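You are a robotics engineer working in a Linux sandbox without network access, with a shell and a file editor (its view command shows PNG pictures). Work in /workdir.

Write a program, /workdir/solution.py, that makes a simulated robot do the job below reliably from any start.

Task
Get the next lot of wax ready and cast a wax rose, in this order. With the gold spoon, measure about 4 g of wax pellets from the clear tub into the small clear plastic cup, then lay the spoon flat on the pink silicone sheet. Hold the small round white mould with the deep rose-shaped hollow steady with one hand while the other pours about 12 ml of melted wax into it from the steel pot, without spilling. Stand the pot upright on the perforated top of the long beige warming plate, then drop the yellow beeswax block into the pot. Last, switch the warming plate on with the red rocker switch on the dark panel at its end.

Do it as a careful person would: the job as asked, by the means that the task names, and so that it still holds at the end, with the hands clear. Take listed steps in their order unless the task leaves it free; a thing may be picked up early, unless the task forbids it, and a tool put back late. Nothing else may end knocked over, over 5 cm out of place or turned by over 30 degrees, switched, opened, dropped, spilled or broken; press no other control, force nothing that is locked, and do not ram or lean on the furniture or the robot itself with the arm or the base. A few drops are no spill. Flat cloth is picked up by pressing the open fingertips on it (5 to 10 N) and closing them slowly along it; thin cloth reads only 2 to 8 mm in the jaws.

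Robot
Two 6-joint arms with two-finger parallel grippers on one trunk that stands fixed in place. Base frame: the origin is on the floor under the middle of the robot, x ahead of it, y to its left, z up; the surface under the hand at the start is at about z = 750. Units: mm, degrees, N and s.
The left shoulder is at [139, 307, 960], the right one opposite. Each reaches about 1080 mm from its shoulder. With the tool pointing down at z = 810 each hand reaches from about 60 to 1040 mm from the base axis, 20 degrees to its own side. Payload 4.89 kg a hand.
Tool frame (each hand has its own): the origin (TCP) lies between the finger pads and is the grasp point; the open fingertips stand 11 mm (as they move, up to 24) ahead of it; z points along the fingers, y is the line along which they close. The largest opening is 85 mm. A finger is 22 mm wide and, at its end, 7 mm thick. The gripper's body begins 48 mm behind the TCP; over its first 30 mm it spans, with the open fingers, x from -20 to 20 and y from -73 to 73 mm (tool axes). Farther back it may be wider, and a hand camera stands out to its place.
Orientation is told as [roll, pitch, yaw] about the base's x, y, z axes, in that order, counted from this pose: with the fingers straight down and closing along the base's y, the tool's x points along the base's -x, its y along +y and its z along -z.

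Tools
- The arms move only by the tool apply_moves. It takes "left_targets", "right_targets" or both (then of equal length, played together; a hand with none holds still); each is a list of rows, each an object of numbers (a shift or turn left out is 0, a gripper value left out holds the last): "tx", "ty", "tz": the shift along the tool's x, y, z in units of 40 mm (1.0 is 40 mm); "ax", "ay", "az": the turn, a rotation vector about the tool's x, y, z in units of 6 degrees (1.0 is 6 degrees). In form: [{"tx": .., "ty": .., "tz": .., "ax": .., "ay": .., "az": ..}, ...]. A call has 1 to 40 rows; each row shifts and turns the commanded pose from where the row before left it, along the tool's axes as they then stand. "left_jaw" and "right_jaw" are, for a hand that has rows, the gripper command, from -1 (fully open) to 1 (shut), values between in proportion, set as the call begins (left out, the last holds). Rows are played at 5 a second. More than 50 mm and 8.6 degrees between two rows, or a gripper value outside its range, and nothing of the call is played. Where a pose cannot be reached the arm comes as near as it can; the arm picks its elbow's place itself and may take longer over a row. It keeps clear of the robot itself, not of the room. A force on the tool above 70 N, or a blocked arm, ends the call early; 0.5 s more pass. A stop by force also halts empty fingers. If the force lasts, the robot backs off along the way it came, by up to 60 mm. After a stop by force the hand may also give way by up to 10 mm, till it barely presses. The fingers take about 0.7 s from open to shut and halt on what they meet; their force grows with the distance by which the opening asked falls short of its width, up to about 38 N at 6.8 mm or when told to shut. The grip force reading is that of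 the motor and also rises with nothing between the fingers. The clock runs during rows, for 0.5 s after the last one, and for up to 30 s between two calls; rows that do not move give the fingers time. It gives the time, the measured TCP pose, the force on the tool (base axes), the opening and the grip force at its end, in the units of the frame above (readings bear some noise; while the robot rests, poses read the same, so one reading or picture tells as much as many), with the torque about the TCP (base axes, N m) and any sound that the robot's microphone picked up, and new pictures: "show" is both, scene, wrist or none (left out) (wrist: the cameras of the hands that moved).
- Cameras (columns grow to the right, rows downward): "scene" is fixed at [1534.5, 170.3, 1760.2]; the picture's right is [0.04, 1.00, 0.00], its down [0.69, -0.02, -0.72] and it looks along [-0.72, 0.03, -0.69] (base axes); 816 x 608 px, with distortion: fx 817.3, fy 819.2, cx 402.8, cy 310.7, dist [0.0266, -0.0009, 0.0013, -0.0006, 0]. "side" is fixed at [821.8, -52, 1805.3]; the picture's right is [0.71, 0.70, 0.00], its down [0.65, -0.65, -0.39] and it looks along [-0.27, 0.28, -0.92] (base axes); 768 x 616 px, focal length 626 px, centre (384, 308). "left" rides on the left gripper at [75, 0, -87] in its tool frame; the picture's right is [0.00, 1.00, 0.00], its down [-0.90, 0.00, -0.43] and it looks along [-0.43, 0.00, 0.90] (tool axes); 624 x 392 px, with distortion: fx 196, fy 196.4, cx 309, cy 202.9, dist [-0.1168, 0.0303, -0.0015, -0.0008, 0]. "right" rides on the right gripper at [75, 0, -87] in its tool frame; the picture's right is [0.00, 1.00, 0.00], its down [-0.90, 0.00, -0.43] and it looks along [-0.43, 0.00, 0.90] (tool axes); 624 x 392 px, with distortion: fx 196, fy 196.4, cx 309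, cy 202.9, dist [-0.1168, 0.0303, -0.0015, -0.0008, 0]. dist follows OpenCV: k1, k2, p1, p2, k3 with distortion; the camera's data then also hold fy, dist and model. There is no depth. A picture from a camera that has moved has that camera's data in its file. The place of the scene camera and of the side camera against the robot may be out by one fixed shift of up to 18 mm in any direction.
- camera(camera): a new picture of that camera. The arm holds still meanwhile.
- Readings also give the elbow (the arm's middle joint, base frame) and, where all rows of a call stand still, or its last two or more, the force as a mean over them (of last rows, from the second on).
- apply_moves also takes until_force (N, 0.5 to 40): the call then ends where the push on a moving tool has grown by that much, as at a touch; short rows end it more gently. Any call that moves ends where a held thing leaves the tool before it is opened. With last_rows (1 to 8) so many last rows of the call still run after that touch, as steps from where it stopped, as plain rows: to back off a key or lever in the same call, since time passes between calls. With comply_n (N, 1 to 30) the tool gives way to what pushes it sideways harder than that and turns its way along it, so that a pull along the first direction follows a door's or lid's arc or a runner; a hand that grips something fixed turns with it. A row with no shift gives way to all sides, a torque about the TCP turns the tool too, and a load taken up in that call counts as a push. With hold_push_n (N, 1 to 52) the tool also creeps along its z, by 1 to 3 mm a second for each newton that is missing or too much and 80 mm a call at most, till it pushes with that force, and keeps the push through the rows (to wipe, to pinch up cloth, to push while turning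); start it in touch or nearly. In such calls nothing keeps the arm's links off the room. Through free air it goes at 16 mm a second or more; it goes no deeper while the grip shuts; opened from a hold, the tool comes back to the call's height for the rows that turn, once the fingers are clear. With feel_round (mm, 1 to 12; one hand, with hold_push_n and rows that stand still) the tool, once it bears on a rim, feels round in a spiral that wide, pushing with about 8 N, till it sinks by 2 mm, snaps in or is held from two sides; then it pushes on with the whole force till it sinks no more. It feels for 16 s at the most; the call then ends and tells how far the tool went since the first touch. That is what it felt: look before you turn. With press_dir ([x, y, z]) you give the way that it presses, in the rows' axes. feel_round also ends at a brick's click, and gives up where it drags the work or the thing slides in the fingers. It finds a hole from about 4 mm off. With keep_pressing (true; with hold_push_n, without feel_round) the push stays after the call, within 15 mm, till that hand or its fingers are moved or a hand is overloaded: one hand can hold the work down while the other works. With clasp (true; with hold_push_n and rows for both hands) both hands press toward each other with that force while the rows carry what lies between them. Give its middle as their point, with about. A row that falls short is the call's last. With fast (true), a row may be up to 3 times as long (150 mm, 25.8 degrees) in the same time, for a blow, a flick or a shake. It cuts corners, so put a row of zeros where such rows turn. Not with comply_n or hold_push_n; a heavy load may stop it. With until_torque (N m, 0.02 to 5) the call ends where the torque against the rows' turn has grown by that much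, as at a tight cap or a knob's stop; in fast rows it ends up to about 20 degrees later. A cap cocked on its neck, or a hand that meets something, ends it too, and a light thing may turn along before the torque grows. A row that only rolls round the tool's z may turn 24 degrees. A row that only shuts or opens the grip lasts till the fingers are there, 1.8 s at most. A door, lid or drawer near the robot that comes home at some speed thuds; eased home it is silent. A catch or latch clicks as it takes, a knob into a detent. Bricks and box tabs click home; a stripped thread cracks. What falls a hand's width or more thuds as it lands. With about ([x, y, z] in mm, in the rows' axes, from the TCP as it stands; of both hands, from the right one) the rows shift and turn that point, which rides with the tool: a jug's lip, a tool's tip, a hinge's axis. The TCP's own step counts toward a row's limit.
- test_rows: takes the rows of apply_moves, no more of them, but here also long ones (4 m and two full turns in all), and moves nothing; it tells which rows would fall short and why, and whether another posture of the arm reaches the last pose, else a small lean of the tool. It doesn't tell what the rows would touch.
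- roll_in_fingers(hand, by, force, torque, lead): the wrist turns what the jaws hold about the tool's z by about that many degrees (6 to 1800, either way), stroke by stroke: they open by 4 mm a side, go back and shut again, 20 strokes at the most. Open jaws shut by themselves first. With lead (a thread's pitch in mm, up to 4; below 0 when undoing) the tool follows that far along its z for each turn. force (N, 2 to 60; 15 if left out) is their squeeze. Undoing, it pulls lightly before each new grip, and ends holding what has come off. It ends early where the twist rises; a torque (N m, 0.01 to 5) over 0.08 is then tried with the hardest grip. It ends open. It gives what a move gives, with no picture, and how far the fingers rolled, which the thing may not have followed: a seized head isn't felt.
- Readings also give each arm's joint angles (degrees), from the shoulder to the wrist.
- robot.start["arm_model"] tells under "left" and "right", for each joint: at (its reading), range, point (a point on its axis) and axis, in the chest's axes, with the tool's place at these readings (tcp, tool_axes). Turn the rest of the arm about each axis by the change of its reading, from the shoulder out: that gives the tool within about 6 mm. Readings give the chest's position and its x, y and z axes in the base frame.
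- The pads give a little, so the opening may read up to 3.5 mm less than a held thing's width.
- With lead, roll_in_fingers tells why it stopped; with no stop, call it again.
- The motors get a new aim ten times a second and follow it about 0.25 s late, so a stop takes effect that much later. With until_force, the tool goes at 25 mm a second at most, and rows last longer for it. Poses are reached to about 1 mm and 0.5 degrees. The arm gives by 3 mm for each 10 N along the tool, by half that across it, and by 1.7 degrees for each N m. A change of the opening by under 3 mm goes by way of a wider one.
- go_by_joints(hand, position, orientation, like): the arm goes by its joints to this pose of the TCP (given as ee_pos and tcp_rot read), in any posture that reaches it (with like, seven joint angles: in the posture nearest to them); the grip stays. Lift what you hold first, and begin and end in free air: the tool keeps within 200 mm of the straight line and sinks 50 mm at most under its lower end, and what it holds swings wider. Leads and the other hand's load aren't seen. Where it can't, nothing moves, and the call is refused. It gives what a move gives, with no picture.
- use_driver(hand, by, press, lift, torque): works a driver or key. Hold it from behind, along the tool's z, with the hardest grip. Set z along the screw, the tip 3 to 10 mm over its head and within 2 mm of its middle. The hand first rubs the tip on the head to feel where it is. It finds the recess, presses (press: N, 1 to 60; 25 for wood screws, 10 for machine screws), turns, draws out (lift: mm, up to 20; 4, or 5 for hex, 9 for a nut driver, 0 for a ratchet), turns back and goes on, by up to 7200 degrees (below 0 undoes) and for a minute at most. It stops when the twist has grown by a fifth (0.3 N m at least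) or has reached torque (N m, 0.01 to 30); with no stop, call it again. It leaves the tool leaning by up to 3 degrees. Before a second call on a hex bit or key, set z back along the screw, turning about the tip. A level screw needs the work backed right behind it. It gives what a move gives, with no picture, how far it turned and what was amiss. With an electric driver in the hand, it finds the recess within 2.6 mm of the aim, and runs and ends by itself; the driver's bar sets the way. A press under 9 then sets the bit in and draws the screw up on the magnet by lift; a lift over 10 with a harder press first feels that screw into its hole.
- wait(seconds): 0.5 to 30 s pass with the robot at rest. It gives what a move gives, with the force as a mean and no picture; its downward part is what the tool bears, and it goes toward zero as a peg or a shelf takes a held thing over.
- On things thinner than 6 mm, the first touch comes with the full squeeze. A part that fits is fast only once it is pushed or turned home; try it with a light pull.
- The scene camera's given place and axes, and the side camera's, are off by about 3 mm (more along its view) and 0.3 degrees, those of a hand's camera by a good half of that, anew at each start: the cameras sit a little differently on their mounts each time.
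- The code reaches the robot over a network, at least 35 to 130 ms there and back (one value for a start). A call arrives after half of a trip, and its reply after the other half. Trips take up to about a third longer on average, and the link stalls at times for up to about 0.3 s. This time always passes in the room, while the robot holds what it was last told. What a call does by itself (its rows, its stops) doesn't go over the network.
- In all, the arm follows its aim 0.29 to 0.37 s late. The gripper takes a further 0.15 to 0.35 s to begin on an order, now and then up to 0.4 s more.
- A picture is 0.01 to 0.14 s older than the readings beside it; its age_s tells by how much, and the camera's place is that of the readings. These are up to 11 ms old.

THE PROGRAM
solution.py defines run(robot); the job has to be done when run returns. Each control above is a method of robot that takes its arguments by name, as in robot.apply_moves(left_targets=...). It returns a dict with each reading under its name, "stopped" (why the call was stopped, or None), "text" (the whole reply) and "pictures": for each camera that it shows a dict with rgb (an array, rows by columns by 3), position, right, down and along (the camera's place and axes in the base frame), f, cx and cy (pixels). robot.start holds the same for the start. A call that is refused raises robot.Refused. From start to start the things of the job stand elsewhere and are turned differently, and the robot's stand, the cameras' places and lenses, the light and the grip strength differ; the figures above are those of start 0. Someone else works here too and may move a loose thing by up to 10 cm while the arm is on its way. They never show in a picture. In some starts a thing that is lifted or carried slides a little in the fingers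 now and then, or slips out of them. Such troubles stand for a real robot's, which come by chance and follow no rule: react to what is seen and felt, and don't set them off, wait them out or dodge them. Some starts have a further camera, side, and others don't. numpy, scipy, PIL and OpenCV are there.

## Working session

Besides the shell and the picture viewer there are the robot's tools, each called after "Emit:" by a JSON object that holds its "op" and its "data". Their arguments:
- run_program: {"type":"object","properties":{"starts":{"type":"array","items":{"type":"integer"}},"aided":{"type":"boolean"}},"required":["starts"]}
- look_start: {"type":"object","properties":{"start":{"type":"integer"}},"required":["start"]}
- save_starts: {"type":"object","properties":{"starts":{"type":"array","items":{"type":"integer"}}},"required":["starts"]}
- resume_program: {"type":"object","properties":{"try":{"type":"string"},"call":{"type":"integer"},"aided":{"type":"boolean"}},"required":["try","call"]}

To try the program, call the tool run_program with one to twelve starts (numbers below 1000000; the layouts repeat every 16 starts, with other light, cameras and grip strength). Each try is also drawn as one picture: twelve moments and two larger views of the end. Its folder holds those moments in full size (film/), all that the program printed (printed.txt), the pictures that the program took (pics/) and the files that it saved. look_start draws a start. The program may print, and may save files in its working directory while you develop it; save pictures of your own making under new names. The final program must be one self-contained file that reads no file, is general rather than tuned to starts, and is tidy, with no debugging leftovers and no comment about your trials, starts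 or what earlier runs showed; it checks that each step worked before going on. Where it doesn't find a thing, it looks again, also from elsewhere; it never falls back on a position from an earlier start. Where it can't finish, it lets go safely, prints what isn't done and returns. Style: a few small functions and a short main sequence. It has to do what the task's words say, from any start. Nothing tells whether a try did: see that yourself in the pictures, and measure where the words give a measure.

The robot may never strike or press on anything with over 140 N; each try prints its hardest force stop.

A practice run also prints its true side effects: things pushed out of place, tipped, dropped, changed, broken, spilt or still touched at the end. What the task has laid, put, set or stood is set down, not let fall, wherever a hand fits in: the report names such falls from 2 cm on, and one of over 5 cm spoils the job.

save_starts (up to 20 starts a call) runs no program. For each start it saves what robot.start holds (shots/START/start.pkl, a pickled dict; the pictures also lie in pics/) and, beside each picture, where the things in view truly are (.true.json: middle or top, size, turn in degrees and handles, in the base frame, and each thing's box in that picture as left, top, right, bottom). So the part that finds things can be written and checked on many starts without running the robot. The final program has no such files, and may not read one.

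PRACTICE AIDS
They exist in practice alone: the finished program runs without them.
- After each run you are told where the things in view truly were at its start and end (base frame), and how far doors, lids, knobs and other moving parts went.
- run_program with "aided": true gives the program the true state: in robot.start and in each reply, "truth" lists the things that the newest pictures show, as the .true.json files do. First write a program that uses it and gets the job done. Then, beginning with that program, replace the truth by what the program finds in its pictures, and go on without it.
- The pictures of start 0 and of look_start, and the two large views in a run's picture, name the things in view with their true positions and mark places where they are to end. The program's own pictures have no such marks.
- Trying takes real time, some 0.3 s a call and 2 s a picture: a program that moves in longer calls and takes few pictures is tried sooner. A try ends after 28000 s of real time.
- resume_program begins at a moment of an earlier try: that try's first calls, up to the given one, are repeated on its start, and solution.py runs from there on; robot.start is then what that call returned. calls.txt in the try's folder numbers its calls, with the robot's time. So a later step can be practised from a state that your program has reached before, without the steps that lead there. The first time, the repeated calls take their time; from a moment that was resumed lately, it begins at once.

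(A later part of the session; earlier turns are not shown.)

```bash
cd /workdir; python3 -m pip list 2>/dev/null; python3 -c "
import cv2,scipy,numpy,PIL;print(cv2.__version__,scipy.__version__,numpy.__version__)
import pickle,json,glob
allth={}
for i in range(16):
    s=pickle.load(open(f'shots/{i}/start.pkl','rb'))
    print(i,list(s['pictures']) if 'pictures' in s else [k for k in s if k in('scene','side')], s['left_ee_pos'],s['left_tcp_rot'],s['right_ee_pos'],s['right_tcp_rot'],s['chest position'],s['chest axes'][0], s['pictures']['scene']['position'], s['pictures']['scene']['f'],s['pictures']['left']['f'])
    for f in glob.glob(f'shots/{i}/pics/*.true.json'):
        for t in json.load(open(f))['things']:
            allth.setdefault(t['name'],{})[i]=t
for n,d in allth.items():
    print(n)
    for i,t in sorted(d.items()): print('  ',i,{k:v for k,v in t.items() if k not in('name','box')})
"
```

```text
4.12.0 1.16.1 2.3.5
0 ['scene', 'right', 'left', 'side'] [501.5, 562.6, 1104.7] [0.0, 0.0, 0.0] [474.3, 8.4, 1106.5] [0.0, -0.1, 0.0] [-0.1, 0.1, 960.0] [1.0, -0.0002, 0.0] [1534.5  170.3 1760.2] 817.3 196.0
1 ['scene', 'right', 'left', 'side'] [488.8, 457.2, 1093.5] [0.0, 0.0, 0.0] [560.1, -10.3, 1093.8] [0.1, 0.0, 0.0] [0.0, 0.0, 960.1] [1.0, -0.0002, 0.0] [  45.6  783.6 1439.2] 702.6 196.0
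2 ['scene', 'right', 'left', 'side'] [517.1, 534.0, 1084.1] [0.0, 0.0, 0.0] [558.3, -48.4, 1066.7] [0.1, 0.0, 0.0] [-0.1, -0.1, 960.3] [1.0, -0.0002, 0.0] [1047.9  586.7 1580.3] 561.4 196.0
3 ['scene', 'right', 'left', 'side'] [608.0, 491.3, 1044.6] [0.0, 0.0, 0.0] [558.8, -40.0, 1085.0] [0.1, 0.0, 0.0] [0.0, -0.1, 960.1] [1.0, -0.0002, 0.0] [1300.   -10.1 1660.3] 580.5 196.0
4 ['scene', 'right', 'left', 'side'] [592.4, 429.3, 1145.8] [0.0, 0.0, 0.0] [553.0, -91.7, 1115.5] [0.0, 0.0, 0.0] [0.2, 0.1, 959.9] [1.0, 0.0, 0.0] [1512.2  481.6 1883.3] 736.6 196.0
5 ['scene', 'right', 'left', 'side'] [456.4, 400.7, 1132.3] [0.0, 0.0, 0.0] [560.1, -15.3, 1086.0] [0.1, 0.0, 0.0] [-0.1, -0.0, 960.0] [1.0, -0.0002, 0.0] [1332.7  300.7 1634.1] 591.9 196.0
6 ['scene', 'right', 'left', 'side'] [537.6, 556.2, 1117.6] [0.0, 0.0, 0.0] [473.9, -21.4, 1139.1] [0.0, 0.0, 0.0] [0.1, -0.0, 959.8] [1.0, -0.0002, 0.0] [1523.9  364.9 1810.3] 796.5 196.0
7 ['scene', 'right', 'left', 'side'] [447.5, 452.4, 1048.0] [0.0, 0.0, 0.0] [474.3, 11.6, 1103.9] [0.0, 0.0, 0.0] [-0.1, -0.0, 960.2] [1.0, -0.0002, 0.0] [1202.9   15.  1773.2] 590.4 196.0
8 ['scene', 'right', 'left', 'side'] [503.5, 436.2, 1133.7] [0.0, 0.0, 0.0] [630.0, -130.6, 1049.2] [0.0, 0.0, 0.0] [-0.1, -0.0, 960.1] [1.0, -0.0002, 0.0] [1326.9   25.  1652.6] 576.3 196.0
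9 ['scene', 'right', 'left', 'side'] [551.7, 435.0, 1053.1] [0.0, 0.0, 0.0] [472.1, -44.8, 1114.5] [0.0, 0.0, 0.0] [-0.1, 0.0, 960.0] [1.0, 0.0, 0.0] [1262.7  234.6 1742.1] 539.9 196.0
10 ['scene', 'right', 'left', 'side'] [472.6, 362.7, 1117.5] [0.0, 0.0, 0.0] [557.9, -53.0, 1091.6] [0.1, 0.0, 0.0] [-0.2, -0.1, 960.0] [1.0, -0.0002, 0.0] [ 895.   761.3 1602.3] 500.9 196.0
11 ['scene', 'right', 'left', 'side'] [442.4, 420.8, 1148.1] [0.0, 0.0, 0.0] [556.7, -63.4, 1082.0] [0.1, 0.0, 0.0] [-0.1, -0.0, 960.0] [1.0, -0.0002, 0.0] [1414.4   13.4 1576.5] 657.6 196.0
12 ['scene', 'right', 'left', 'side'] [519.4, 443.9, 1108.4] [0.0, 0.0, 0.0] [556.0, -69.1, 1079.6] [0.1, 0.0, 0.0] [0.1, 0.2, 960.0] [1.0, -0.0002, 0.0] [1142.3  141.8 1764.1] 599.2 196.0
13 ['scene', 'right', 'left', 'side'] [639.8, 436.3, 1112.5] [0.0, 0.0, 0.0] [468.2, -75.8, 1142.9] [0.0, 0.0, 0.0] [0.1, -0.0, 959.9] [1.0, 0.0, 0.0] [1249.8  608.2 1501.4] 552.2 196.0
14 ['scene', 'right', 'left', 'side'] [632.4, 429.5, 1111.3] [0.0, 0.0, 0.0] [550.2, -107.6, 1074.2] [0.1, 0.0, 0.0] [0.1, 0.0, 959.9] [1.0, -0.0002, 0.0] [1298.7  188.7 1620.9] 616.7 196.0
15 ['scene', 'right', 'left', 'side'] [619.5, 494.1, 1093.2] [0.0, 0.0, 0.0] [470.9, -57.5, 1149.7] [0.0, 0.0, 0.0] [0.0, -0.1, 960.0] [1.0, 0.0, 0.0] [1570.7   39.8 1805.3] 817.3 196.0
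gold wax spoon
   0 {'centre': [354.0, 311.0, 753.0], 'size': [150.0, 21.0, 10.0], 'yaw': 86.0, 'tilt': 2, 'foot_top_z': [745.0, 761.0]}
   1 {'centre': [407.0, 460.0, 753.0], 'size': [150.0, 21.0, 10.0], 'yaw': 149.0, 'tilt': 2, 'foot_top_z': [745.0, 761.0]}
   2 {'centre': [467.0, 523.0, 753.0], 'size': [150.0, 21.0, 10.0], 'yaw': 16.0, 'tilt': 2, 'foot_top_z': [745.0, 761.0]}
   3 {'centre': [386.0, 268.0, 753.0], 'size': [150.0, 21.0, 10.0], 'yaw': 47.0, 'tilt': 2, 'foot_top_z': [745.0, 761.0]}
   4 {'centre': [386.0, 240.0, 752.0], 'size': [150.0, 21.0, 10.0], 'yaw': -160.0, 'tilt': 3, 'foot_top_z': [744.0, 761.0]}
   5 {'centre': [548.0, 517.0, 753.0], 'size': [150.0, 21.0, 10.0], 'yaw': 42.0, 'tilt': 2, 'foot_top_z': [745.0, 761.0]}
   6 {'centre': [349.0, 208.0, 753.0], 'size': [150.0, 21.0, 10.0], 'yaw': 91.0, 'tilt': 2, 'foot_top_z': [745.0, 761.0]}
   7 {'centre': [498.0, 470.0, 753.0], 'size': [150.0, 21.0, 10.0], 'yaw': 167.0, 'tilt': 2, 'foot_top_z': [745.0, 761.0]}
   8 {'centre': [456.0, 447.0, 753.0], 'size': [150.0, 21.0, 10.0], 'yaw': 164.0, 'tilt': 2, 'foot_top_z': [745.0, 761.0]}
   9 {'centre': [657.0, 250.0, 753.0], 'size': [150.0, 21.0, 10.0], 'yaw': -50.0, 'tilt': 2, 'foot_top_z': [745.0, 761.0]}
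   10 {'centre': [490.0, 263.0, 753.0], 'size': [150.0, 21.0, 10.0], 'yaw': 144.0, 'tilt': 2, 'foot_top_z': [745.0, 761.0]}
   11 {'centre': [498.0, 595.0, 753.0], 'size': [150.0, 21.0, 10.0], 'yaw': 143.0, 'tilt': 2, 'foot_top_z': [745.0, 761.0]}
   12 {'centre': [444.0, 347.0, 753.0], 'size': [150.0, 21.0, 10.0], 'yaw': -67.0, 'tilt': 2, 'foot_top_z': [745.0, 761.0]}
   13 {'centre': [447.0, 321.0, 753.0], 'size': [150.0, 21.0, 10.0], 'yaw': 54.0, 'tilt': 2, 'foot_top_z': [745.0, 761.0]}
   14 {'centre': [447.0, 224.0, 753.0], 'size': [150.0, 21.0, 10.0], 'yaw': 164.0, 'tilt': 2, 'foot_top_z': [745.0, 761.0]}
   15 {'centre': [574.0, 418.0, 753.0], 'size': [150.0, 21.0, 10.0], 'yaw': -15.0, 'tilt': 2, 'foot_top_z': [745.0, 761.0]}
tub of wax pellets
   0 {'centre': [455.0, 546.0, 785.0], 'size': [100.0, 98.0, 70.0], 'yaw': 37.0, 'tilt': 0, 'foot_top_z': [750.0, 820.0]}
   1 {'centre': [585.0, 543.0, 785.0], 'size': [100.0, 98.0, 70.0], 'yaw': 124.0, 'tilt': 0, 'foot_top_z': [750.0, 820.0]}
   2 {'centre': [468.0, 388.0, 785.0], 'size': [100.0, 98.0, 70.0], 'yaw': -161.0, 'tilt': 0, 'foot_top_z': [750.0, 820.0]}
   3 {'centre': [433.0, 557.0, 785.0], 'size': [100.0, 98.0, 70.0], 'yaw': -58.0, 'tilt': 0, 'foot_top_z': [750.0, 820.0]}
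   4 {'centre': [502.0, 519.0, 785.0], 'size': [100.0, 98.0, 70.0], 'yaw': -132.0, 'tilt': 0, 'foot_top_z': [750.0, 820.0]}
   5 {'centre': [557.0, 308.0, 785.0], 'size': [100.0, 98.0, 70.0], 'yaw': -74.0, 'tilt': 0, 'foot_top_z': [750.0, 820.0]}
   6 {'centre': [533.0, 591.0, 785.0], 'size': [100.0, 98.0, 70.0], 'yaw': -13.0, 'tilt': 0, 'foot_top_z': [750.0, 820.0]}
   7 {'centre': [587.0, 590.0, 785.0], 'size': [100.0, 98.0, 70.0], 'yaw': -156.0, 'tilt': 0, 'foot_top_z': [750.0, 820.0]}
   8 {'centre': [668.0, 461.0, 785.0], 'size': [100.0, 98.0, 70.0], 'yaw': -10.0, 'tilt': 0, 'foot_top_z': [750.0, 820.0]}
   9 {'centre': [634.0, 517.0, 785.0], 'size': [100.0, 98.0, 70.0], 'yaw': -137.0, 'tilt': 0, 'foot_top_z': [750.0, 820.0]}
   10 {'centre': [467.0, 514.0, 785.0], 'size': [100.0, 98.0, 70.0], 'yaw': 170.0, 'tilt': 0, 'foot_top_z': [750.0, 820.0]}
   11 {'centre': [580.0, 327.0, 785.0], 'size': [100.0, 98.0, 70.0], 'yaw': 172.0, 'tilt': 0, 'foot_top_z': [750.0, 820.0]}
   12 {'centre': [524.0, 500.0, 785.0], 'size': [100.0, 98.0, 70.0], 'yaw': 176.0, 'tilt': 0, 'foot_top_z': [750.0, 820.0]}
   13 {'centre': [525.0, 483.0, 785.0], 'size': [100.0, 98.0, 70.0], 'yaw': -178.0, 'tilt': 0, 'foot_top_z': [750.0, 820.0]}
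   14 {'centre': [473.0, 437.0, 785.0], 'size': [100.0, 98.0, 70.0], 'yaw': -160.0, 'tilt': 0, 'foot_top_z': [750.0, 820.0]}
   15 {'centre': [564.0, 263.0, 785.0], 'size': [100.0, 98.0, 70.0], 'yaw': 32.0, 'tilt': 0, 'foot_top_z': [750.0, 820.0]}
small weighing cup
   0 {'centre': [530.0, 136.0, 773.0], 'size': [52.0, 52.0, 45.0], 'yaw': -88.0, 'tilt': 0, 'foot_top_z': [750.0, 795.0]}
   1 {'centre': [380.0, 225.0, 773.0], 'size': [52.0, 52.0, 45.0], 'yaw': 115.0, 'tilt': 0, 'foot_top_z': [750.0, 795.0]}
   2 {'centre': [353.0, 162.0, 773.0], 'size': [52.0, 52.0, 45.0], 'yaw': 35.0, 'tilt': 0, 'foot_top_z': [750.0, 795.0]}
   3 {'centre': [585.0, 162.0, 773.0], 'size': [52.0, 52.0, 45.0], 'yaw': 107.0, 'tilt': 0, 'foot_top_z': [750.0, 795.0]}
   4 {'centre': [633.0, 211.0, 773.0], 'size': [52.0, 52.0, 45.0], 'yaw': 123.0, 'tilt': 0, 'foot_top_z': [750.0, 795.0]}
   5 {'centre': [508.0, 184.0, 773.0], 'size': [52.0, 52.0, 45.0], 'yaw': -155.0, 'tilt': 0, 'foot_top_z': [750.0, 795.0]}
   6 {'centre': [623.0, 143.0, 773.0], 'size': [52.0, 52.0, 45.0], 'yaw': -114.0, 'tilt': 0, 'foot_top_z': [750.0, 795.0]}
   7 {'centre': [616.0, 173.0, 773.0], 'size': [52.0, 52.0, 45.0], 'yaw': 26.0, 'tilt': 0, 'foot_top_z': [750.0, 795.0]}
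   8 {'centre': [500.0, 334.0, 773.0], 'size': [52.0, 52.0, 45.0], 'yaw': -112.0, 'tilt': 0, 'foot_top_z': [750.0, 795.0]}
   9 {'centre': [652.0, 121.0, 773.0], 'size': [52.0, 52.0, 45.0], 'yaw': -27.0, 'tilt': 0, 'foot_top_z': [750.0, 795.0]}
   10 {'centre': [598.0, 424.0, 773.0], 'size': [52.0, 52.0, 45.0], 'yaw': 154.0, 'tilt': 0, 'foot_top_z': [750.0, 795.0]}
   11 {'centre': [577.0, 156.0, 773.0], 'size': [52.0, 52.0, 45.0], 'yaw': 168.0, 'tilt': 0, 'foot_top_z': [750.0, 795.0]}
   12 {'centre': [607.0, 274.0, 773.0], 'size': [52.0, 52.0, 45.0], 'yaw': 130.0, 'tilt': 0, 'foot_top_z': [750.0, 795.0]}
   13 {'centre': [576.0, 141.0, 773.0], 'size': [52.0, 52.0, 45.0], 'yaw': 76.0, 'tilt': 0, 'foot_top_z': [750.0, 795.0]}
   14 {'centre': [652.0, 90.0, 773.0], 'size': [52.0, 52.0, 45.0], 'yaw': -159.0, 'tilt': 0, 'foot_top_z': [750.0, 795.0]}
   15 {'centre': [565.0, 129.0, 773.0], 'size': [52.0, 52.0, 45.0], 'yaw': 153.0, 'tilt': 0, 'foot_top_z': [750.0, 795.0]}
pink silicone mould sheet
   0 {'centre': [850.0, 475.0, 754.0], 'size': [158.0, 216.0, 8.0], 'yaw': -89.0, 'tilt': 0, 'foot_top_z': [750.0, 758.0]}
   1 {'centre': [850.0, 475.0, 754.0], 'size': [158.0, 216.0, 8.0], 'yaw': -89.0, 'tilt': 0, 'foot_top_z': [750.0, 758.0]}
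   2 {'centre': [800.0, 475.0, 754.0], 'size': [158.0, 216.0, 8.0], 'yaw': -89.0, 'tilt': 0, 'foot_top_z': [750.0, 758.0]}
   3 {'centre': [850.0, 525.0, 754.0], 'size': [158.0, 216.0, 8.0], 'yaw': -89.0, 'tilt': 0, 'foot_top_z': [750.0, 758.0]}
   4 {'centre': [849.0, 475.0, 754.0], 'size': [158.0, 216.0, 8.0], 'yaw': -89.0, 'tilt': 0, 'foot_top_z': [750.0, 758.0]}
   5 {'centre': [850.0, 475.0, 754.0], 'size': [158.0, 216.0, 8.0], 'yaw': -89.0, 'tilt': 0, 'foot_top_z': [750.0, 758.0]}
   6 {'centre': [850.0, 525.0, 754.0], 'size': [158.0, 216.0, 8.0], 'yaw': -89.0, 'tilt': 0, 'foot_top_z': [750.0, 758.0]}
   7 {'centre': [850.0, 525.0, 754.0], 'size': [158.0, 216.0, 8.0], 'yaw': -89.0, 'tilt': 0, 'foot_top_z': [750.0, 758.0]}
   8 {'centre': [900.0, 475.0, 754.0], 'size': [158.0, 216.0, 8.0], 'yaw': -89.0, 'tilt': 0, 'foot_top_z': [750.0, 758.0]}
   9 {'centre': [899.0, 475.0, 754.0], 'size': [158.0, 216.0, 8.0], 'yaw': -89.0, 'tilt': 0, 'foot_top_z': [750.0, 758.0]}
   10 {'centre': [800.0, 475.0, 754.0], 'size': [158.0, 216.0, 8.0], 'yaw': -89.0, 'tilt': 0, 'foot_top_z': [750.0, 758.0]}
   11 {'centre': [850.0, 525.0, 754.0], 'size': [158.0, 216.0, 8.0], 'yaw': -89.0, 'tilt': 0, 'foot_top_z': [750.0, 758.0]}
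   12 {'centre': [850.0, 475.0, 754.0], 'size': [158.0, 216.0, 8.0], 'yaw': -89.0, 'tilt': 0, 'foot_top_z': [750.0, 758.0]}
   13 {'centre': [849.0, 475.0, 754.0], 'size': [158.0, 216.0, 8.0], 'yaw': -89.0, 'tilt': 0, 'foot_top_z': [750.0, 758.0]}
   14 {'centre': [900.0, 475.0, 754.0], 'size': [158.0, 216.0, 8.0], 'yaw': -89.0, 'tilt': 0, 'foot_top_z': [750.0, 758.0]}
   15 {'centre': [849.0, 475.0, 754.0], 'size': [158.0, 216.0, 8.0], 'yaw': -89.0, 'tilt': 0, 'foot_top_z': [750.0, 758.0]}
steel melting pot
   0 {'centre': [500.0, -90.0, 788.0], 'size': [307.0, 148.0, 76.0], 'yaw': -90.0, 'tilt': 0, 'foot_top_z': [750.0, 826.0], 'handles': [[500.0, -190.0, 819.0]]}
   1 {'centre': [470.0, -83.0, 788.0], 'size': [307.0, 148.0, 76.0], 'yaw': -90.0, 'tilt': 0, 'foot_top_z': [750.0, 826.0], 'handles': [[469.0, -183.0, 819.0]]}
   2 {'centre': [379.0, -126.0, 788.0], 'size': [307.0, 148.0, 76.0], 'yaw': 98.0, 'tilt': 0, 'foot_top_z': [750.0, 826.0], 'handles': [[365.0, -27.0, 819.0]]}
   3 {'centre': [553.0, -52.0, 788.0], 'size': [307.0, 148.0, 76.0], 'yaw': -96.0, 'tilt': 0, 'foot_top_z': [750.0, 826.0], 'handles': [[542.0, -151.0, 819.0]]}
   4 {'centre': [561.0, -44.0, 788.0], 'size': [307.0, 148.0, 76.0], 'yaw': -97.0, 'tilt': 0, 'foot_top_z': [750.0, 826.0], 'handles': [[549.0, -143.0, 819.0]]}
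   5 {'centre': [500.0, -90.0, 788.0], 'size': [307.0, 148.0, 76.0], 'yaw': -90.0, 'tilt': 0, 'foot_top_z': [750.0, 826.0], 'handles': [[500.0, -190.0, 819.0]]}
   6 {'centre': [505.0, -38.0, 788.0], 'size': [307.0, 148.0, 76.0], 'yaw': -180.0, 'tilt': 0, 'foot_top_z': [750.0, 826.0], 'handles': [[405.0, -39.0, 819.0]]}
   7 {'centre': [459.0, 41.0, 788.0], 'size': [307.0, 148.0, 76.0], 'yaw': 178.0, 'tilt': 0, 'foot_top_z': [750.0, 826.0], 'handles': [[359.0, 45.0, 819.0]]}
   8 {'centre': [550.0, -90.0, 788.0], 'size': [307.0, 148.0, 76.0], 'yaw': -90.0, 'tilt': 0, 'foot_top_z': [750.0, 826.0], 'handles': [[550.0, -190.0, 819.0]]}
   9 {'centre': [601.0, -236.0, 788.0], 'size': [307.0, 148.0, 76.0], 'yaw': 111.0, 'tilt': 0, 'foot_top_z': [750.0, 826.0], 'handles': [[565.0, -143.0, 819.0]]}
   10 {'centre': [519.0, 25.0, 788.0], 'size': [307.0, 148.0, 76.0], 'yaw': 94.0, 'tilt': 0, 'foot_top_z': [750.0, 826.0], 'handles': [[512.0, 125.0, 819.0]]}
   11 {'centre': [449.0, -9.0, 788.0], 'size': [307.0, 148.0, 76.0], 'yaw': 163.0, 'tilt': 0, 'foot_top_z': [750.0, 826.0], 'handles': [[354.0, 20.0, 819.0]]}
   12 {'centre': [495.0, -47.0, 788.0], 'size': [307.0, 148.0, 76.0], 'yaw': -21.0, 'tilt': 0, 'foot_top_z': [750.0, 826.0], 'handles': [[588.0, -82.0, 819.0]]}
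   13 {'centre': [505.0, -79.0, 788.0], 'size': [307.0, 148.0, 76.0], 'yaw': -19.0, 'tilt': 0, 'foot_top_z': [750.0, 826.0], 'handles': [[600.0, -111.0, 819.0]]}
   14 {'centre': [479.0, -221.0, 788.0], 'size': [307.0, 148.0, 76.0], 'yaw': -80.0, 'tilt': 0, 'foot_top_z': [750.0, 826.0], 'handles': [[497.0, -319.0, 819.0]]}
   15 {'centre': [450.0, -79.0, 788.0], 'size': [307.0, 148.0, 76.0], 'yaw': -36.0, 'tilt': 0, 'foot_top_z': [750.0, 826.0], 'handles': [[531.0, -137.0, 819.0]]}
white rose mould
   0 {'centre': [623.0, -62.0, 768.0], 'size': [66.0, 66.0, 36.0], 'yaw': 1.0, 'tilt': 0, 'foot_top_z': [750.0, 786.0]}
   1 {'centre': [627.0, -298.0, 768.0], 'size': [66.0, 66.0, 36.0], 'yaw': -108.0, 'tilt': 0, 'foot_top_z': [750.0, 786.0]}
   2 {'centre': [579.0, -167.0, 768.0], 'size': [66.0, 66.0, 36.0], 'yaw': -179.0, 'tilt': 0, 'foot_top_z': [750.0, 786.0]}
   3 {'centre': [450.0, -280.0, 768.0], 'size': [66.0, 66.0, 36.0], 'yaw': -144.0, 'tilt': 0, 'foot_top_z': [750.0, 786.0]}
   4 {'centre': [429.0, -312.0, 768.0], 'size': [66.0, 66.0, 36.0], 'yaw': -104.0, 'tilt': 0, 'foot_top_z': [750.0, 786.0]}
   5 {'centre': [364.0, -251.0, 768.0], 'size': [66.0, 66.0, 36.0], 'yaw': -128.0, 'tilt': 0, 'foot_top_z': [750.0, 786.0]}
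   6 {'centre': [614.0, -264.0, 768.0], 'size': [66.0, 66.0, 36.0], 'yaw': -58.0, 'tilt': 0, 'foot_top_z': [750.0, 786.0]}
   7 {'centre': [418.0, -266.0, 768.0], 'size': [66.0, 66.0, 36.0], 'yaw': 138.0, 'tilt': 0, 'foot_top_z': [750.0, 786.0]}
   8 {'centre': [582.0, -318.0, 768.0], 'size': [66.0, 66.0, 36.0], 'yaw': 9.0, 'tilt': 0, 'foot_top_z': [750.0, 786.0]}
   9 {'centre': [407.0, -284.0, 768.0], 'size': [66.0, 66.0, 36.0], 'yaw': -176.0, 'tilt': 0, 'foot_top_z': [750.0, 786.0]}
   10 {'centre': [434.0, -336.0, 768.0], 'size': [66.0, 66.0, 36.0], 'yaw': -44.0, 'tilt': 0, 'foot_top_z': [750.0, 786.0]}
   11 {'centre': [458.0, -205.0, 768.0], 'size': [66.0, 66.0, 36.0], 'yaw': -73.0, 'tilt': 0, 'foot_top_z': [750.0, 786.0]}
< truncated lines 116-128 >
..., 297.0, 859.0], 'size': [180.0, 96.0], 'yaw': -90.0}
   8 {'top': [827.0, 247.0, 859.0], 'size': [180.0, 96.0], 'yaw': -90.0}
   9 {'top': [826.0, 248.0, 859.0], 'size': [180.0, 96.0], 'yaw': -90.0}
   10 {'top': [727.0, 247.0, 859.0], 'size': [180.0, 96.0], 'yaw': -90.0}
   11 {'top': [777.0, 297.0, 859.0], 'size': [180.0, 96.0], 'yaw': -90.0}
   12 {'top': [777.0, 247.0, 859.0], 'size': [180.0, 96.0], 'yaw': -90.0}
   13 {'top': [776.0, 248.0, 859.0], 'size': [180.0, 96.0], 'yaw': -90.0}
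   14 {'top': [827.0, 247.0, 859.0], 'size': [180.0, 96.0], 'yaw': -90.0}
   15 {'top': [776.0, 248.0, 859.0], 'size': [180.0, 96.0], 'yaw': -90.0}
yellow beeswax block
   0 {'centre': [490.0, 302.0, 758.0], 'size': [45.0, 30.0, 16.0], 'yaw': 68.0, 'tilt': 0, 'foot_top_z': [750.0, 766.0]}
   1 {'centre': [489.0, 193.0, 758.0], 'size': [45.0, 30.0, 16.0], 'yaw': 85.0, 'tilt': 0, 'foot_top_z': [750.0, 766.0]}
   2 {'centre': [308.0, 317.0, 758.0], 'size': [45.0, 30.0, 16.0], 'yaw': 10.0, 'tilt': 0, 'foot_top_z': [750.0, 766.0]}
   3 {'centre': [379.0, 80.0, 758.0], 'size': [45.0, 30.0, 16.0], 'yaw': -103.0, 'tilt': 0, 'foot_top_z': [750.0, 766.0]}
   4 {'centre': [363.0, 147.0, 758.0], 'size': [45.0, 30.0, 16.0], 'yaw': 56.0, 'tilt': 0, 'foot_top_z': [750.0, 766.0]}
   5 {'centre': [366.0, 108.0, 758.0], 'size': [45.0, 30.0, 16.0], 'yaw': -130.0, 'tilt': 0, 'foot_top_z': [750.0, 766.0]}
   6 {'centre': [509.0, 221.0, 758.0], 'size': [45.0, 30.0, 16.0], 'yaw': -104.0, 'tilt': 0, 'foot_top_z': [750.0, 766.0]}
   7 {'centre': [354.0, 169.0, 758.0], 'size': [45.0, 30.0, 16.0], 'yaw': 75.0, 'tilt': 0, 'foot_top_z': [750.0, 766.0]}
   8 {'centre': [602.0, 217.0, 758.0], 'size': [45.0, 30.0, 16.0], 'yaw': -84.0, 'tilt': 0, 'foot_top_z': [750.0, 766.0]}
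   9 {'centre': [438.0, 245.0, 758.0], 'size': [45.0, 30.0, 16.0], 'yaw': -100.0, 'tilt': 0, 'foot_top_z': [750.0, 766.0]}
   10 {'centre': [326.0, -108.0, 758.0], 'size': [45.0, 30.0, 16.0], 'yaw': 62.0, 'tilt': 0, 'foot_top_z': [750.0, 766.0]}
   11 {'centre': [496.0, 215.0, 758.0], 'size': [45.0, 30.0, 16.0], 'yaw': 56.0, 'tilt': 0, 'foot_top_z': [750.0, 766.0]}
   12 {'centre': [356.0, 132.0, 758.0], 'size': [45.0, 30.0, 16.0], 'yaw': 26.0, 'tilt': 0, 'foot_top_z': [750.0, 766.0]}
   13 {'centre': [459.0, 193.0, 758.0], 'size': [45.0, 30.0, 16.0], 'yaw': 98.0, 'tilt': 0, 'foot_top_z': [750.0, 766.0]}
   14 {'centre': [451.0, 90.0, 758.0], 'size': [45.0, 30.0, 16.0], 'yaw': 68.0, 'tilt': 0, 'foot_top_z': [750.0, 766.0]}
   15 {'centre': [349.0, 138.0, 758.0], 'size': [45.0, 30.0, 16.0], 'yaw': 41.0, 'tilt': 0, 'foot_top_z': [750.0, 766.0]}
white wax petal
   0 {'centre': [741.0, 621.0, 771.0], 'size': [77.0, 100.0, 2.0], 'yaw': -73.0, 'tilt': 1, 'foot_top_z': [769.0, 772.0]}
   1 {'centre': [741.0, 621.0, 771.0], 'size': [77.0, 100.0, 2.0], 'yaw': -73.0, 'tilt': 1, 'foot_top_z': [769.0, 772.0]}
   2 {'centre': [691.0, 621.0, 771.0], 'size': [77.0, 100.0, 2.0], 'yaw': -73.0, 'tilt': 1, 'foot_top_z': [769.0, 772.0]}
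   3 {'centre': [741.0, 671.0, 771.0], 'size': [77.0, 100.0, 2.0], 'yaw': -73.0, 'tilt': 1, 'foot_top_z': [769.0, 772.0]}
   4 {'centre': [741.0, 621.0, 771.0], 'size': [77.0, 100.0, 2.0], 'yaw': -73.0, 'tilt': 1, 'foot_top_z': [769.0, 772.0]}
   6 {'centre': [741.0, 671.0, 771.0], 'size': [77.0, 100.0, 2.0], 'yaw': -73.0, 'tilt': 1, 'foot_top_z': [769.0, 772.0]}
   9 {'centre': [791.0, 621.0, 771.0], 'size': [77.0, 100.0, 2.0], 'yaw': -73.0, 'tilt': 1, 'foot_top_z': [769.0, 772.0]}
   12 {'centre': [741.0, 621.0, 771.0], 'size': [77.0, 100.0, 2.0], 'yaw': -73.0, 'tilt': 1, 'foot_top_z': [769.0, 772.0]}
   13 {'centre': [741.0, 621.0, 771.0], 'size': [77.0, 100.0, 2.0], 'yaw': -73.0, 'tilt': 1, 'foot_top_z': [769.0, 772.0]}
   14 {'centre': [791.0, 621.0, 771.0], 'size': [77.0, 100.0, 2.0], 'yaw': -73.0, 'tilt': 1, 'foot_top_z': [769.0, 772.0]}
   15 {'centre': [741.0, 621.0, 771.0], 'size': [77.0, 100.0, 2.0], 'yaw': -73.0, 'tilt': 1, 'foot_top_z': [769.0, 772.0]}
white petal veiner
   0 {'centre': [741.0, 621.0, 760.0], 'size': [82.0, 106.0, 19.0], 'yaw': -73.0, 'tilt': 0, 'foot_top_z': [750.0, 769.0]}
   2 {'centre': [691.0, 621.0, 760.0], 'size': [82.0, 106.0, 19.0], 'yaw': -73.0, 'tilt': 0, 'foot_top_z': [750.0, 769.0]}
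   3 {'centre': [741.0, 671.0, 760.0], 'size': [82.0, 106.0, 19.0], 'yaw': -73.0, 'tilt': 0, 'foot_top_z': [750.0, 769.0]}
   6 {'centre': [741.0, 671.0, 760.0], 'size': [82.0, 106.0, 19.0], 'yaw': -73.0, 'tilt': 0, 'foot_top_z': [750.0, 769.0]}
   9 {'centre': [791.0, 621.0, 760.0], 'size': [82.0, 106.0, 19.0], 'yaw': -73.0, 'tilt': 0, 'foot_top_z': [750.0, 769.0]}
   13 {'centre': [741.0, 621.0, 760.0], 'size': [82.0, 106.0, 19.0], 'yaw': -73.0, 'tilt': 0, 'foot_top_z': [750.0, 769.0]}
   14 {'centre': [791.0, 621.0, 760.0], 'size': [82.0, 106.0, 19.0], 'yaw': -73.0, 'tilt': 0, 'foot_top_z': [750.0, 769.0]}
   15 {'centre': [741.0, 621.0, 760.0], 'size': [82.0, 106.0, 19.0], 'yaw': -73.0, 'tilt': 0, 'foot_top_z': [750.0, 769.0]}
red warming plate switch
   1 {'centre': [837.0, 412.0, 781.0], 'handles': [[837.0, 416.0, 786.0]], 'moves': 'turns', 'axis': [1.0, 0.04, 0.0], 'pivot': [837.0, 411.0, 781.0], 'now': -10.0, 'shut_open': [-10.0, 10.0]}
   2 {'centre': [787.0, 412.0, 781.0], 'handles': [[787.0, 416.0, 786.0]], 'moves': 'turns', 'axis': [1.0, 0.04, 0.0], 'pivot': [787.0, 411.0, 781.0], 'now': -10.0, 'shut_open': [-10.0, 10.0]}
   4 {'centre': [837.0, 412.0, 781.0], 'handles': [[837.0, 416.0, 786.0]], 'moves': 'turns', 'axis': [1.0, 0.04, 0.0], 'pivot': [837.0, 411.0, 781.0], 'now': -10.0, 'shut_open': [-10.0, 10.0]}
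   5 {'centre': [837.0, 412.0, 781.0], 'handles': [[837.0, 416.0, 786.0]], 'moves': 'turns', 'axis': [1.0, 0.04, 0.0], 'pivot': [837.0, 411.0, 781.0], 'now': -10.0, 'shut_open': [-10.0, 10.0]}
   6 {'centre': [837.0, 462.0, 781.0], 'handles': [[837.0, 466.0, 786.0]], 'moves': 'turns', 'axis': [1.0, 0.04, 0.0], 'pivot': [837.0, 461.0, 781.0], 'now': -10.0, 'shut_open': [-10.0, 10.0]}
   10 {'centre': [787.0, 412.0, 781.0], 'handles': [[787.0, 416.0, 786.0]], 'moves': 'turns', 'axis': [1.0, 0.04, 0.0], 'pivot': [787.0, 411.0, 781.0], 'now': -10.0, 'shut_open': [-10.0, 10.0]}
   13 {'centre': [837.0, 412.0, 781.0], 'handles': [[837.0, 416.0, 786.0]], 'moves': 'turns', 'axis': [1.0, 0.04, 0.0], 'pivot': [837.0, 411.0, 781.0], 'now': -10.0, 'shut_open': [-10.0, 10.0]}
warming plate minus key
   1 {'centre': [727.0, 407.0, 781.0], 'handles': [[727.0, 409.0, 781.0]], 'moves': 'slides', 'axis': [0.04, -1.0, 0.0], 'now': -0.0, 'shut_open': [0.0, 2.0]}
   2 {'centre': [677.0, 407.0, 781.0], 'handles': [[677.0, 409.0, 781.0]], 'moves': 'slides', 'axis': [0.04, -1.0, 0.0], 'now': -0.0, 'shut_open': [0.0, 2.0]}
   10 {'centre': [677.0, 407.0, 781.0], 'handles': [[677.0, 409.0, 781.0]], 'moves': 'slides', 'axis': [0.04, -1.0, 0.0], 'now': -0.0, 'shut_open': [0.0, 2.0]}
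   13 {'centre': [727.0, 407.0, 781.0], 'handles': [[727.0, 409.0, 781.0]], 'moves': 'slides', 'axis': [0.04, -1.0, 0.0], 'now': -0.0, 'shut_open': [0.0, 2.0]}
fan button
   1 {'centre': [804.0, 41.0, 779.0], 'handles': [[804.0, 41.0, 780.0]], 'moves': 'slides', 'axis': [0.0, 0.0, -1.0], 'now': -0.0, 'shut_open': [0.0, 2.0]}
   2 {'centre': [754.0, 41.0, 779.0], 'handles': [[754.0, 41.0, 780.0]], 'moves': 'slides', 'axis': [0.0, 0.0, -1.0], 'now': -0.0, 'shut_open': [0.0, 2.0]}
   3 {'centre': [804.0, 91.0, 779.0], 'handles': [[804.0, 91.0, 780.0]], 'moves': 'slides', 'axis': [0.0, 0.0, -1.0], 'now': -0.0, 'shut_open': [0.0, 2.0]}
   4 {'centre': [804.0, 41.0, 779.0], 'handles': [[804.0, 41.0, 780.0]], 'moves': 'slides', 'axis': [0.0, 0.0, -1.0], 'now': -0.0, 'shut_open': [0.0, 2.0]}
   5 {'centre': [804.0, 41.0, 779.0], 'handles': [[804.0, 41.0, 780.0]], 'moves': 'slides', 'axis': [0.0, 0.0, -1.0], 'now': -0.0, 'shut_open': [0.0, 2.0]}
   8 {'centre': [854.0, 41.0, 779.0], 'handles': [[854.0, 41.0, 780.0]], 'moves': 'slides', 'axis': [0.0, 0.0, -1.0], 'now': -0.0, 'shut_open': [0.0, 2.0]}
   10 {'centre': [754.0, 41.0, 779.0], 'handles': [[754.0, 41.0, 780.0]], 'moves': 'slides', 'axis': [0.0, 0.0, -1.0], 'now': -0.0, 'shut_open': [0.0, 2.0]}
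   11 {'centre': [804.0, 91.0, 779.0], 'handles': [[804.0, 91.0, 780.0]], 'moves': 'slides', 'axis': [0.0, 0.0, -1.0], 'now': -0.0, 'shut_open': [0.0, 2.0]}
   12 {'centre': [804.0, 41.0, 779.0], 'handles': [[804.0, 41.0, 780.0]], 'moves': 'slides', 'axis': [0.0, 0.0, -1.0], 'now': -0.0, 'shut_open': [0.0, 2.0]}
   14 {'centre': [854.0, 41.0, 779.0], 'handles': [[854.0, 41.0, 780.0]], 'moves': 'slides', 'axis': [0.0, 0.0, -1.0], 'now': -0.0, 'shut_open': [0.0, 2.0]}
warming plate plus key
   1 {'centre': [752.0, 408.0, 781.0], 'handles': [[752.0, 409.0, 781.0]], 'moves': 'slides', 'axis': [0.04, -1.0, 0.0], 'now': -0.0, 'shut_open': [0.0, 2.0]}
   2 {'centre': [702.0, 408.0, 781.0], 'handles': [[702.0, 409.0, 781.0]], 'moves': 'slides', 'axis': [0.04, -1.0, 0.0], 'now': -0.0, 'shut_open': [0.0, 2.0]}
   10 {'centre': [702.0, 408.0, 781.0], 'handles': [[702.0, 409.0, 781.0]], 'moves': 'slides', 'axis': [0.04, -1.0, 0.0], 'now': -0.0, 'shut_open': [0.0, 2.0]}
   13 {'centre': [752.0, 408.0, 781.0], 'handles': [[752.0, 410.0, 781.0]], 'moves': 'slides', 'axis': [0.04, -1.0, 0.0], 'now': -0.0, 'shut_open': [0.0, 2.0]}
blue hand fan
   1 {'centre': [825.0, 47.0, 768.0], 'size': [86.0, 185.0, 37.0], 'yaw': -74.0, 'tilt': 0, 'foot_top_z': [750.0, 787.0]}
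   2 {'centre': [775.0, 47.0, 768.0], 'size': [86.0, 185.0, 37.0], 'yaw': -74.0, 'tilt': 0, 'foot_top_z': [750.0, 787.0]}
   3 {'centre': [825.0, 97.0, 768.0], 'size': [86.0, 185.0, 37.0], 'yaw': -74.0, 'tilt': 0, 'foot_top_z': [750.0, 787.0]}
   5 {'centre': [825.0, 47.0, 768.0], 'size': [86.0, 185.0, 37.0], 'yaw': -74.0, 'tilt': 0, 'foot_top_z': [750.0, 787.0]}
   8 {'centre': [875.0, 47.0, 768.0], 'size': [86.0, 185.0, 37.0], 'yaw': -74.0, 'tilt': 0, 'foot_top_z': [750.0, 787.0]}
   10 {'centre': [775.0, 47.0, 768.0], 'size': [86.0, 185.0, 37.0], 'yaw': -74.0, 'tilt': 0, 'foot_top_z': [750.0, 787.0]}
   11 {'centre': [825.0, 97.0, 768.0], 'size': [86.0, 185.0, 37.0], 'yaw': -74.0, 'tilt': 0, 'foot_top_z': [750.0, 787.0]}
   12 {'centre': [825.0, 47.0, 768.0], 'size': [86.0, 185.0, 37.0], 'yaw': -74.0, 'tilt': 0, 'foot_top_z': [750.0, 787.0]}
warming plate cord
   1 {'centre': [699.0, -240.0, 757.0], 'corners': [[763.0, -558.0, 761.0], [734.0, 115.0, 780.0], [734.0, 115.0, 780.0], [724.0, -541.0, 763.0]], 'top_z': 782.0}
   2 {'centre': [649.0, -240.0, 757.0], 'corners': [[713.0, -558.0, 761.0], [684.0, 115.0, 780.0], [684.0, 115.0, 780.0], [674.0, -541.0, 763.0]], 'top_z': 782.0}
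   3 {'centre': [699.0, -190.0, 757.0], 'corners': [[763.0, -508.0, 761.0], [734.0, 165.0, 780.0], [734.0, 165.0, 780.0], [724.0, -491.0, 763.0]], 'top_z': 782.0}
   4 {'centre': [699.0, -240.0, 757.0], 'corners': [[763.0, -558.0, 761.0], [734.0, 115.0, 780.0], [734.0, 115.0, 780.0], [724.0, -541.0, 763.0]], 'top_z': 782.0}
   5 {'centre': [699.0, -240.0, 757.0], 'corners': [[763.0, -558.0, 761.0], [734.0, 115.0, 780.0], [734.0, 115.0, 780.0], [724.0, -541.0, 763.0]], 'top_z': 782.0}
   8 {'centre': [749.0, -240.0, 757.0], 'corners': [[813.0, -558.0, 761.0], [784.0, 115.0, 780.0], [784.0, 115.0, 780.0], [774.0, -541.0, 763.0]], 'top_z': 782.0}
   10 {'centre': [649.0, -240.0, 757.0], 'corners': [[713.0, -558.0, 761.0], [684.0, 115.0, 780.0], [684.0, 115.0, 780.0], [674.0, -541.0, 763.0]], 'top_z': 782.0}
   11 {'centre': [699.0, -190.0, 757.0], 'corners': [[763.0, -508.0, 761.0], [734.0, 165.0, 780.0], [734.0, 165.0, 780.0], [724.0, -491.0, 763.0]], 'top_z': 782.0}
   12 {'centre': [699.0, -240.0, 757.0], 'corners': [[763.0, -558.0, 761.0], [734.0, 115.0, 780.0], [734.0, 115.0, 780.0], [724.0, -541.0, 763.0]], 'top_z': 782.0}
   14 {'centre': [749.0, -240.0, 757.0], 'corners': [[813.0, -558.0, 761.0], [784.0, 115.0, 780.0], [784.0, 115.0, 780.0], [774.0, -541.0, 763.0]], 'top_z': 782.0}
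warming plate
   3 {'centre': [788.0, 313.0, 804.0], 'size': [291.0, 164.0, 109.0], 'yaw': -88.0, 'tilt': 0, 'foot_top_z': [750.0, 859.0]}
   4 {'centre': [788.0, 263.0, 804.0], 'size': [291.0, 164.0, 109.0], 'yaw': -88.0, 'tilt': 0, 'foot_top_z': [750.0, 859.0]}
   7 {'centre': [788.0, 313.0, 804.0], 'size': [291.0, 164.0, 109.0], 'yaw': -88.0, 'tilt': 0, 'foot_top_z': [750.0, 859.0]}
   9 {'centre': [838.0, 263.0, 804.0], 'size': [291.0, 164.0, 109.0], 'yaw': -88.0, 'tilt': 0, 'foot_top_z': [750.0, 859.0]}
   10 {'centre': [738.0, 263.0, 804.0], 'size': [291.0, 164.0, 109.0], 'yaw': -88.0, 'tilt': 0, 'foot_top_z': [750.0, 859.0]}
   12 {'centre': [788.0, 263.0, 804.0], 'size': [291.0, 164.0, 109.0], 'yaw': -88.0, 'tilt': 0, 'foot_top_z': [750.0, 859.0]}
   13 {'centre': [788.0, 263.0, 804.0], 'size': [291.0, 164.0, 109.0], 'yaw': -88.0, 'tilt': 0, 'foot_top_z': [750.0, 859.0]}
   14 {'centre': [838.0, 263.0, 804.0], 'size': [291.0, 164.0, 109.0], 'yaw': -88.0, 'tilt': 0, 'foot_top_z': [750.0, 859.0]}
   15 {'centre': [788.0, 263.0, 804.0], 'size': [291.0, 164.0, 109.0], 'yaw': -88.0, 'tilt': 0, 'foot_top_z': [750.0, 859.0]}
orange modelling tool
   3 {'centre': [817.0, 638.0, 760.0], 'size': [172.0, 9.0, 9.0], 'yaw': -132.0, 'tilt': 6, 'foot_top_z': [752.0, 768.0]}
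   13 {'centre': [817.0, 589.0, 760.0], 'size': [172.0, 9.0, 9.0], 'yaw': -132.0, 'tilt': 6, 'foot_top_z': [752.0, 768.0]}
   15 {'centre': [817.0, 589.0, 760.0], 'size': [172.0, 9.0, 9.0], 'yaw': -132.0, 'tilt': 6, 'foot_top_z': [752.0, 768.0]}
hot plate knob
   3 {'centre': [785.0, 738.0, 773.0], 'handles': [[781.0, 734.0, 773.0]], 'moves': 'turns', 'axis': [0.75, 0.66, 0.0], 'pivot': [790.0, 743.0, 773.0], 'now': 0.0, 'shut_open': [0.0, 240.0]}
   13 {'centre': [785.0, 688.0, 773.0], 'handles': [[780.0, 684.0, 773.0]], 'moves': 'turns', 'axis': [0.75, 0.66, 0.0], 'pivot': [790.0, 693.0, 773.0], 'now': 0.0, 'shut_open': [0.0, 240.0]}
   15 {'centre': [785.0, 688.0, 773.0], 'handles': [[780.0, 684.0, 773.0]], 'moves': 'turns', 'axis': [0.75, 0.66, 0.0], 'pivot': [790.0, 693.0, 773.0], 'now': 0.0, 'shut_open': [0.0, 240.0]}
dial
   8 {'centre': [850.0, -390.0, 798.0], 'moves': 'turns', 'axis': [0.0, 0.0, -1.0], 'pivot': [850.0, -390.0, 789.0], 'now': 0.0, 'shut_open': [0.0, 355.0]}
kitchen timer
   8 {'centre': [850.0, -390.0, 767.0], 'size': [62.0, 62.0, 34.0], 'yaw': -90.0, 'tilt': 0, 'foot_top_z': [750.0, 784.0]}
fan rotor
   8 {'centre': [923.0, 61.0, 768.0], 'moves': 'turns', 'axis': [0.0, 0.0, 1.0], 'pivot': [923.0, 61.0, 768.0], 'now': 0.0, 'shut_open': [0.0, 360.0]}
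   10 {'centre': [823.0, 61.0, 768.0], 'moves': 'turns', 'axis': [0.0, 0.0, 1.0], 'pivot': [823.0, 61.0, 768.0], 'now': 0.0, 'shut_open': [0.0, 360.0]}
grey spray head
   15 {'centre': [990.0, 661.0, 857.0], 'size': [108.0, 34.0, 193.0], 'yaw': 29.0, 'tilt': 0, 'foot_top_z': [760.0, 953.0]}
white wax offcut
   15 {'centre': [862.0, 664.0, 754.0], 'size': [16.0, 40.0, 9.0], 'yaw': -68.0, 'tilt': 0, 'foot_top_z': [750.0, 759.0]}
```

```bash
cd /workdir; python3 -c "
import cv2,numpy as np
for cam in ['scene']:
  for part in range(4):
    ims=[cv2.imread(f'shots/{i}/pics/000_{cam}.png') for i in range(part*4,part*4+4)]
    cv2.imwrite(f'/tmp/m_{cam}{part}.png',np.vstack([np.hstack(ims[:2]),np.hstack(ims[2:])]))
"
```

```text
(no output)
```

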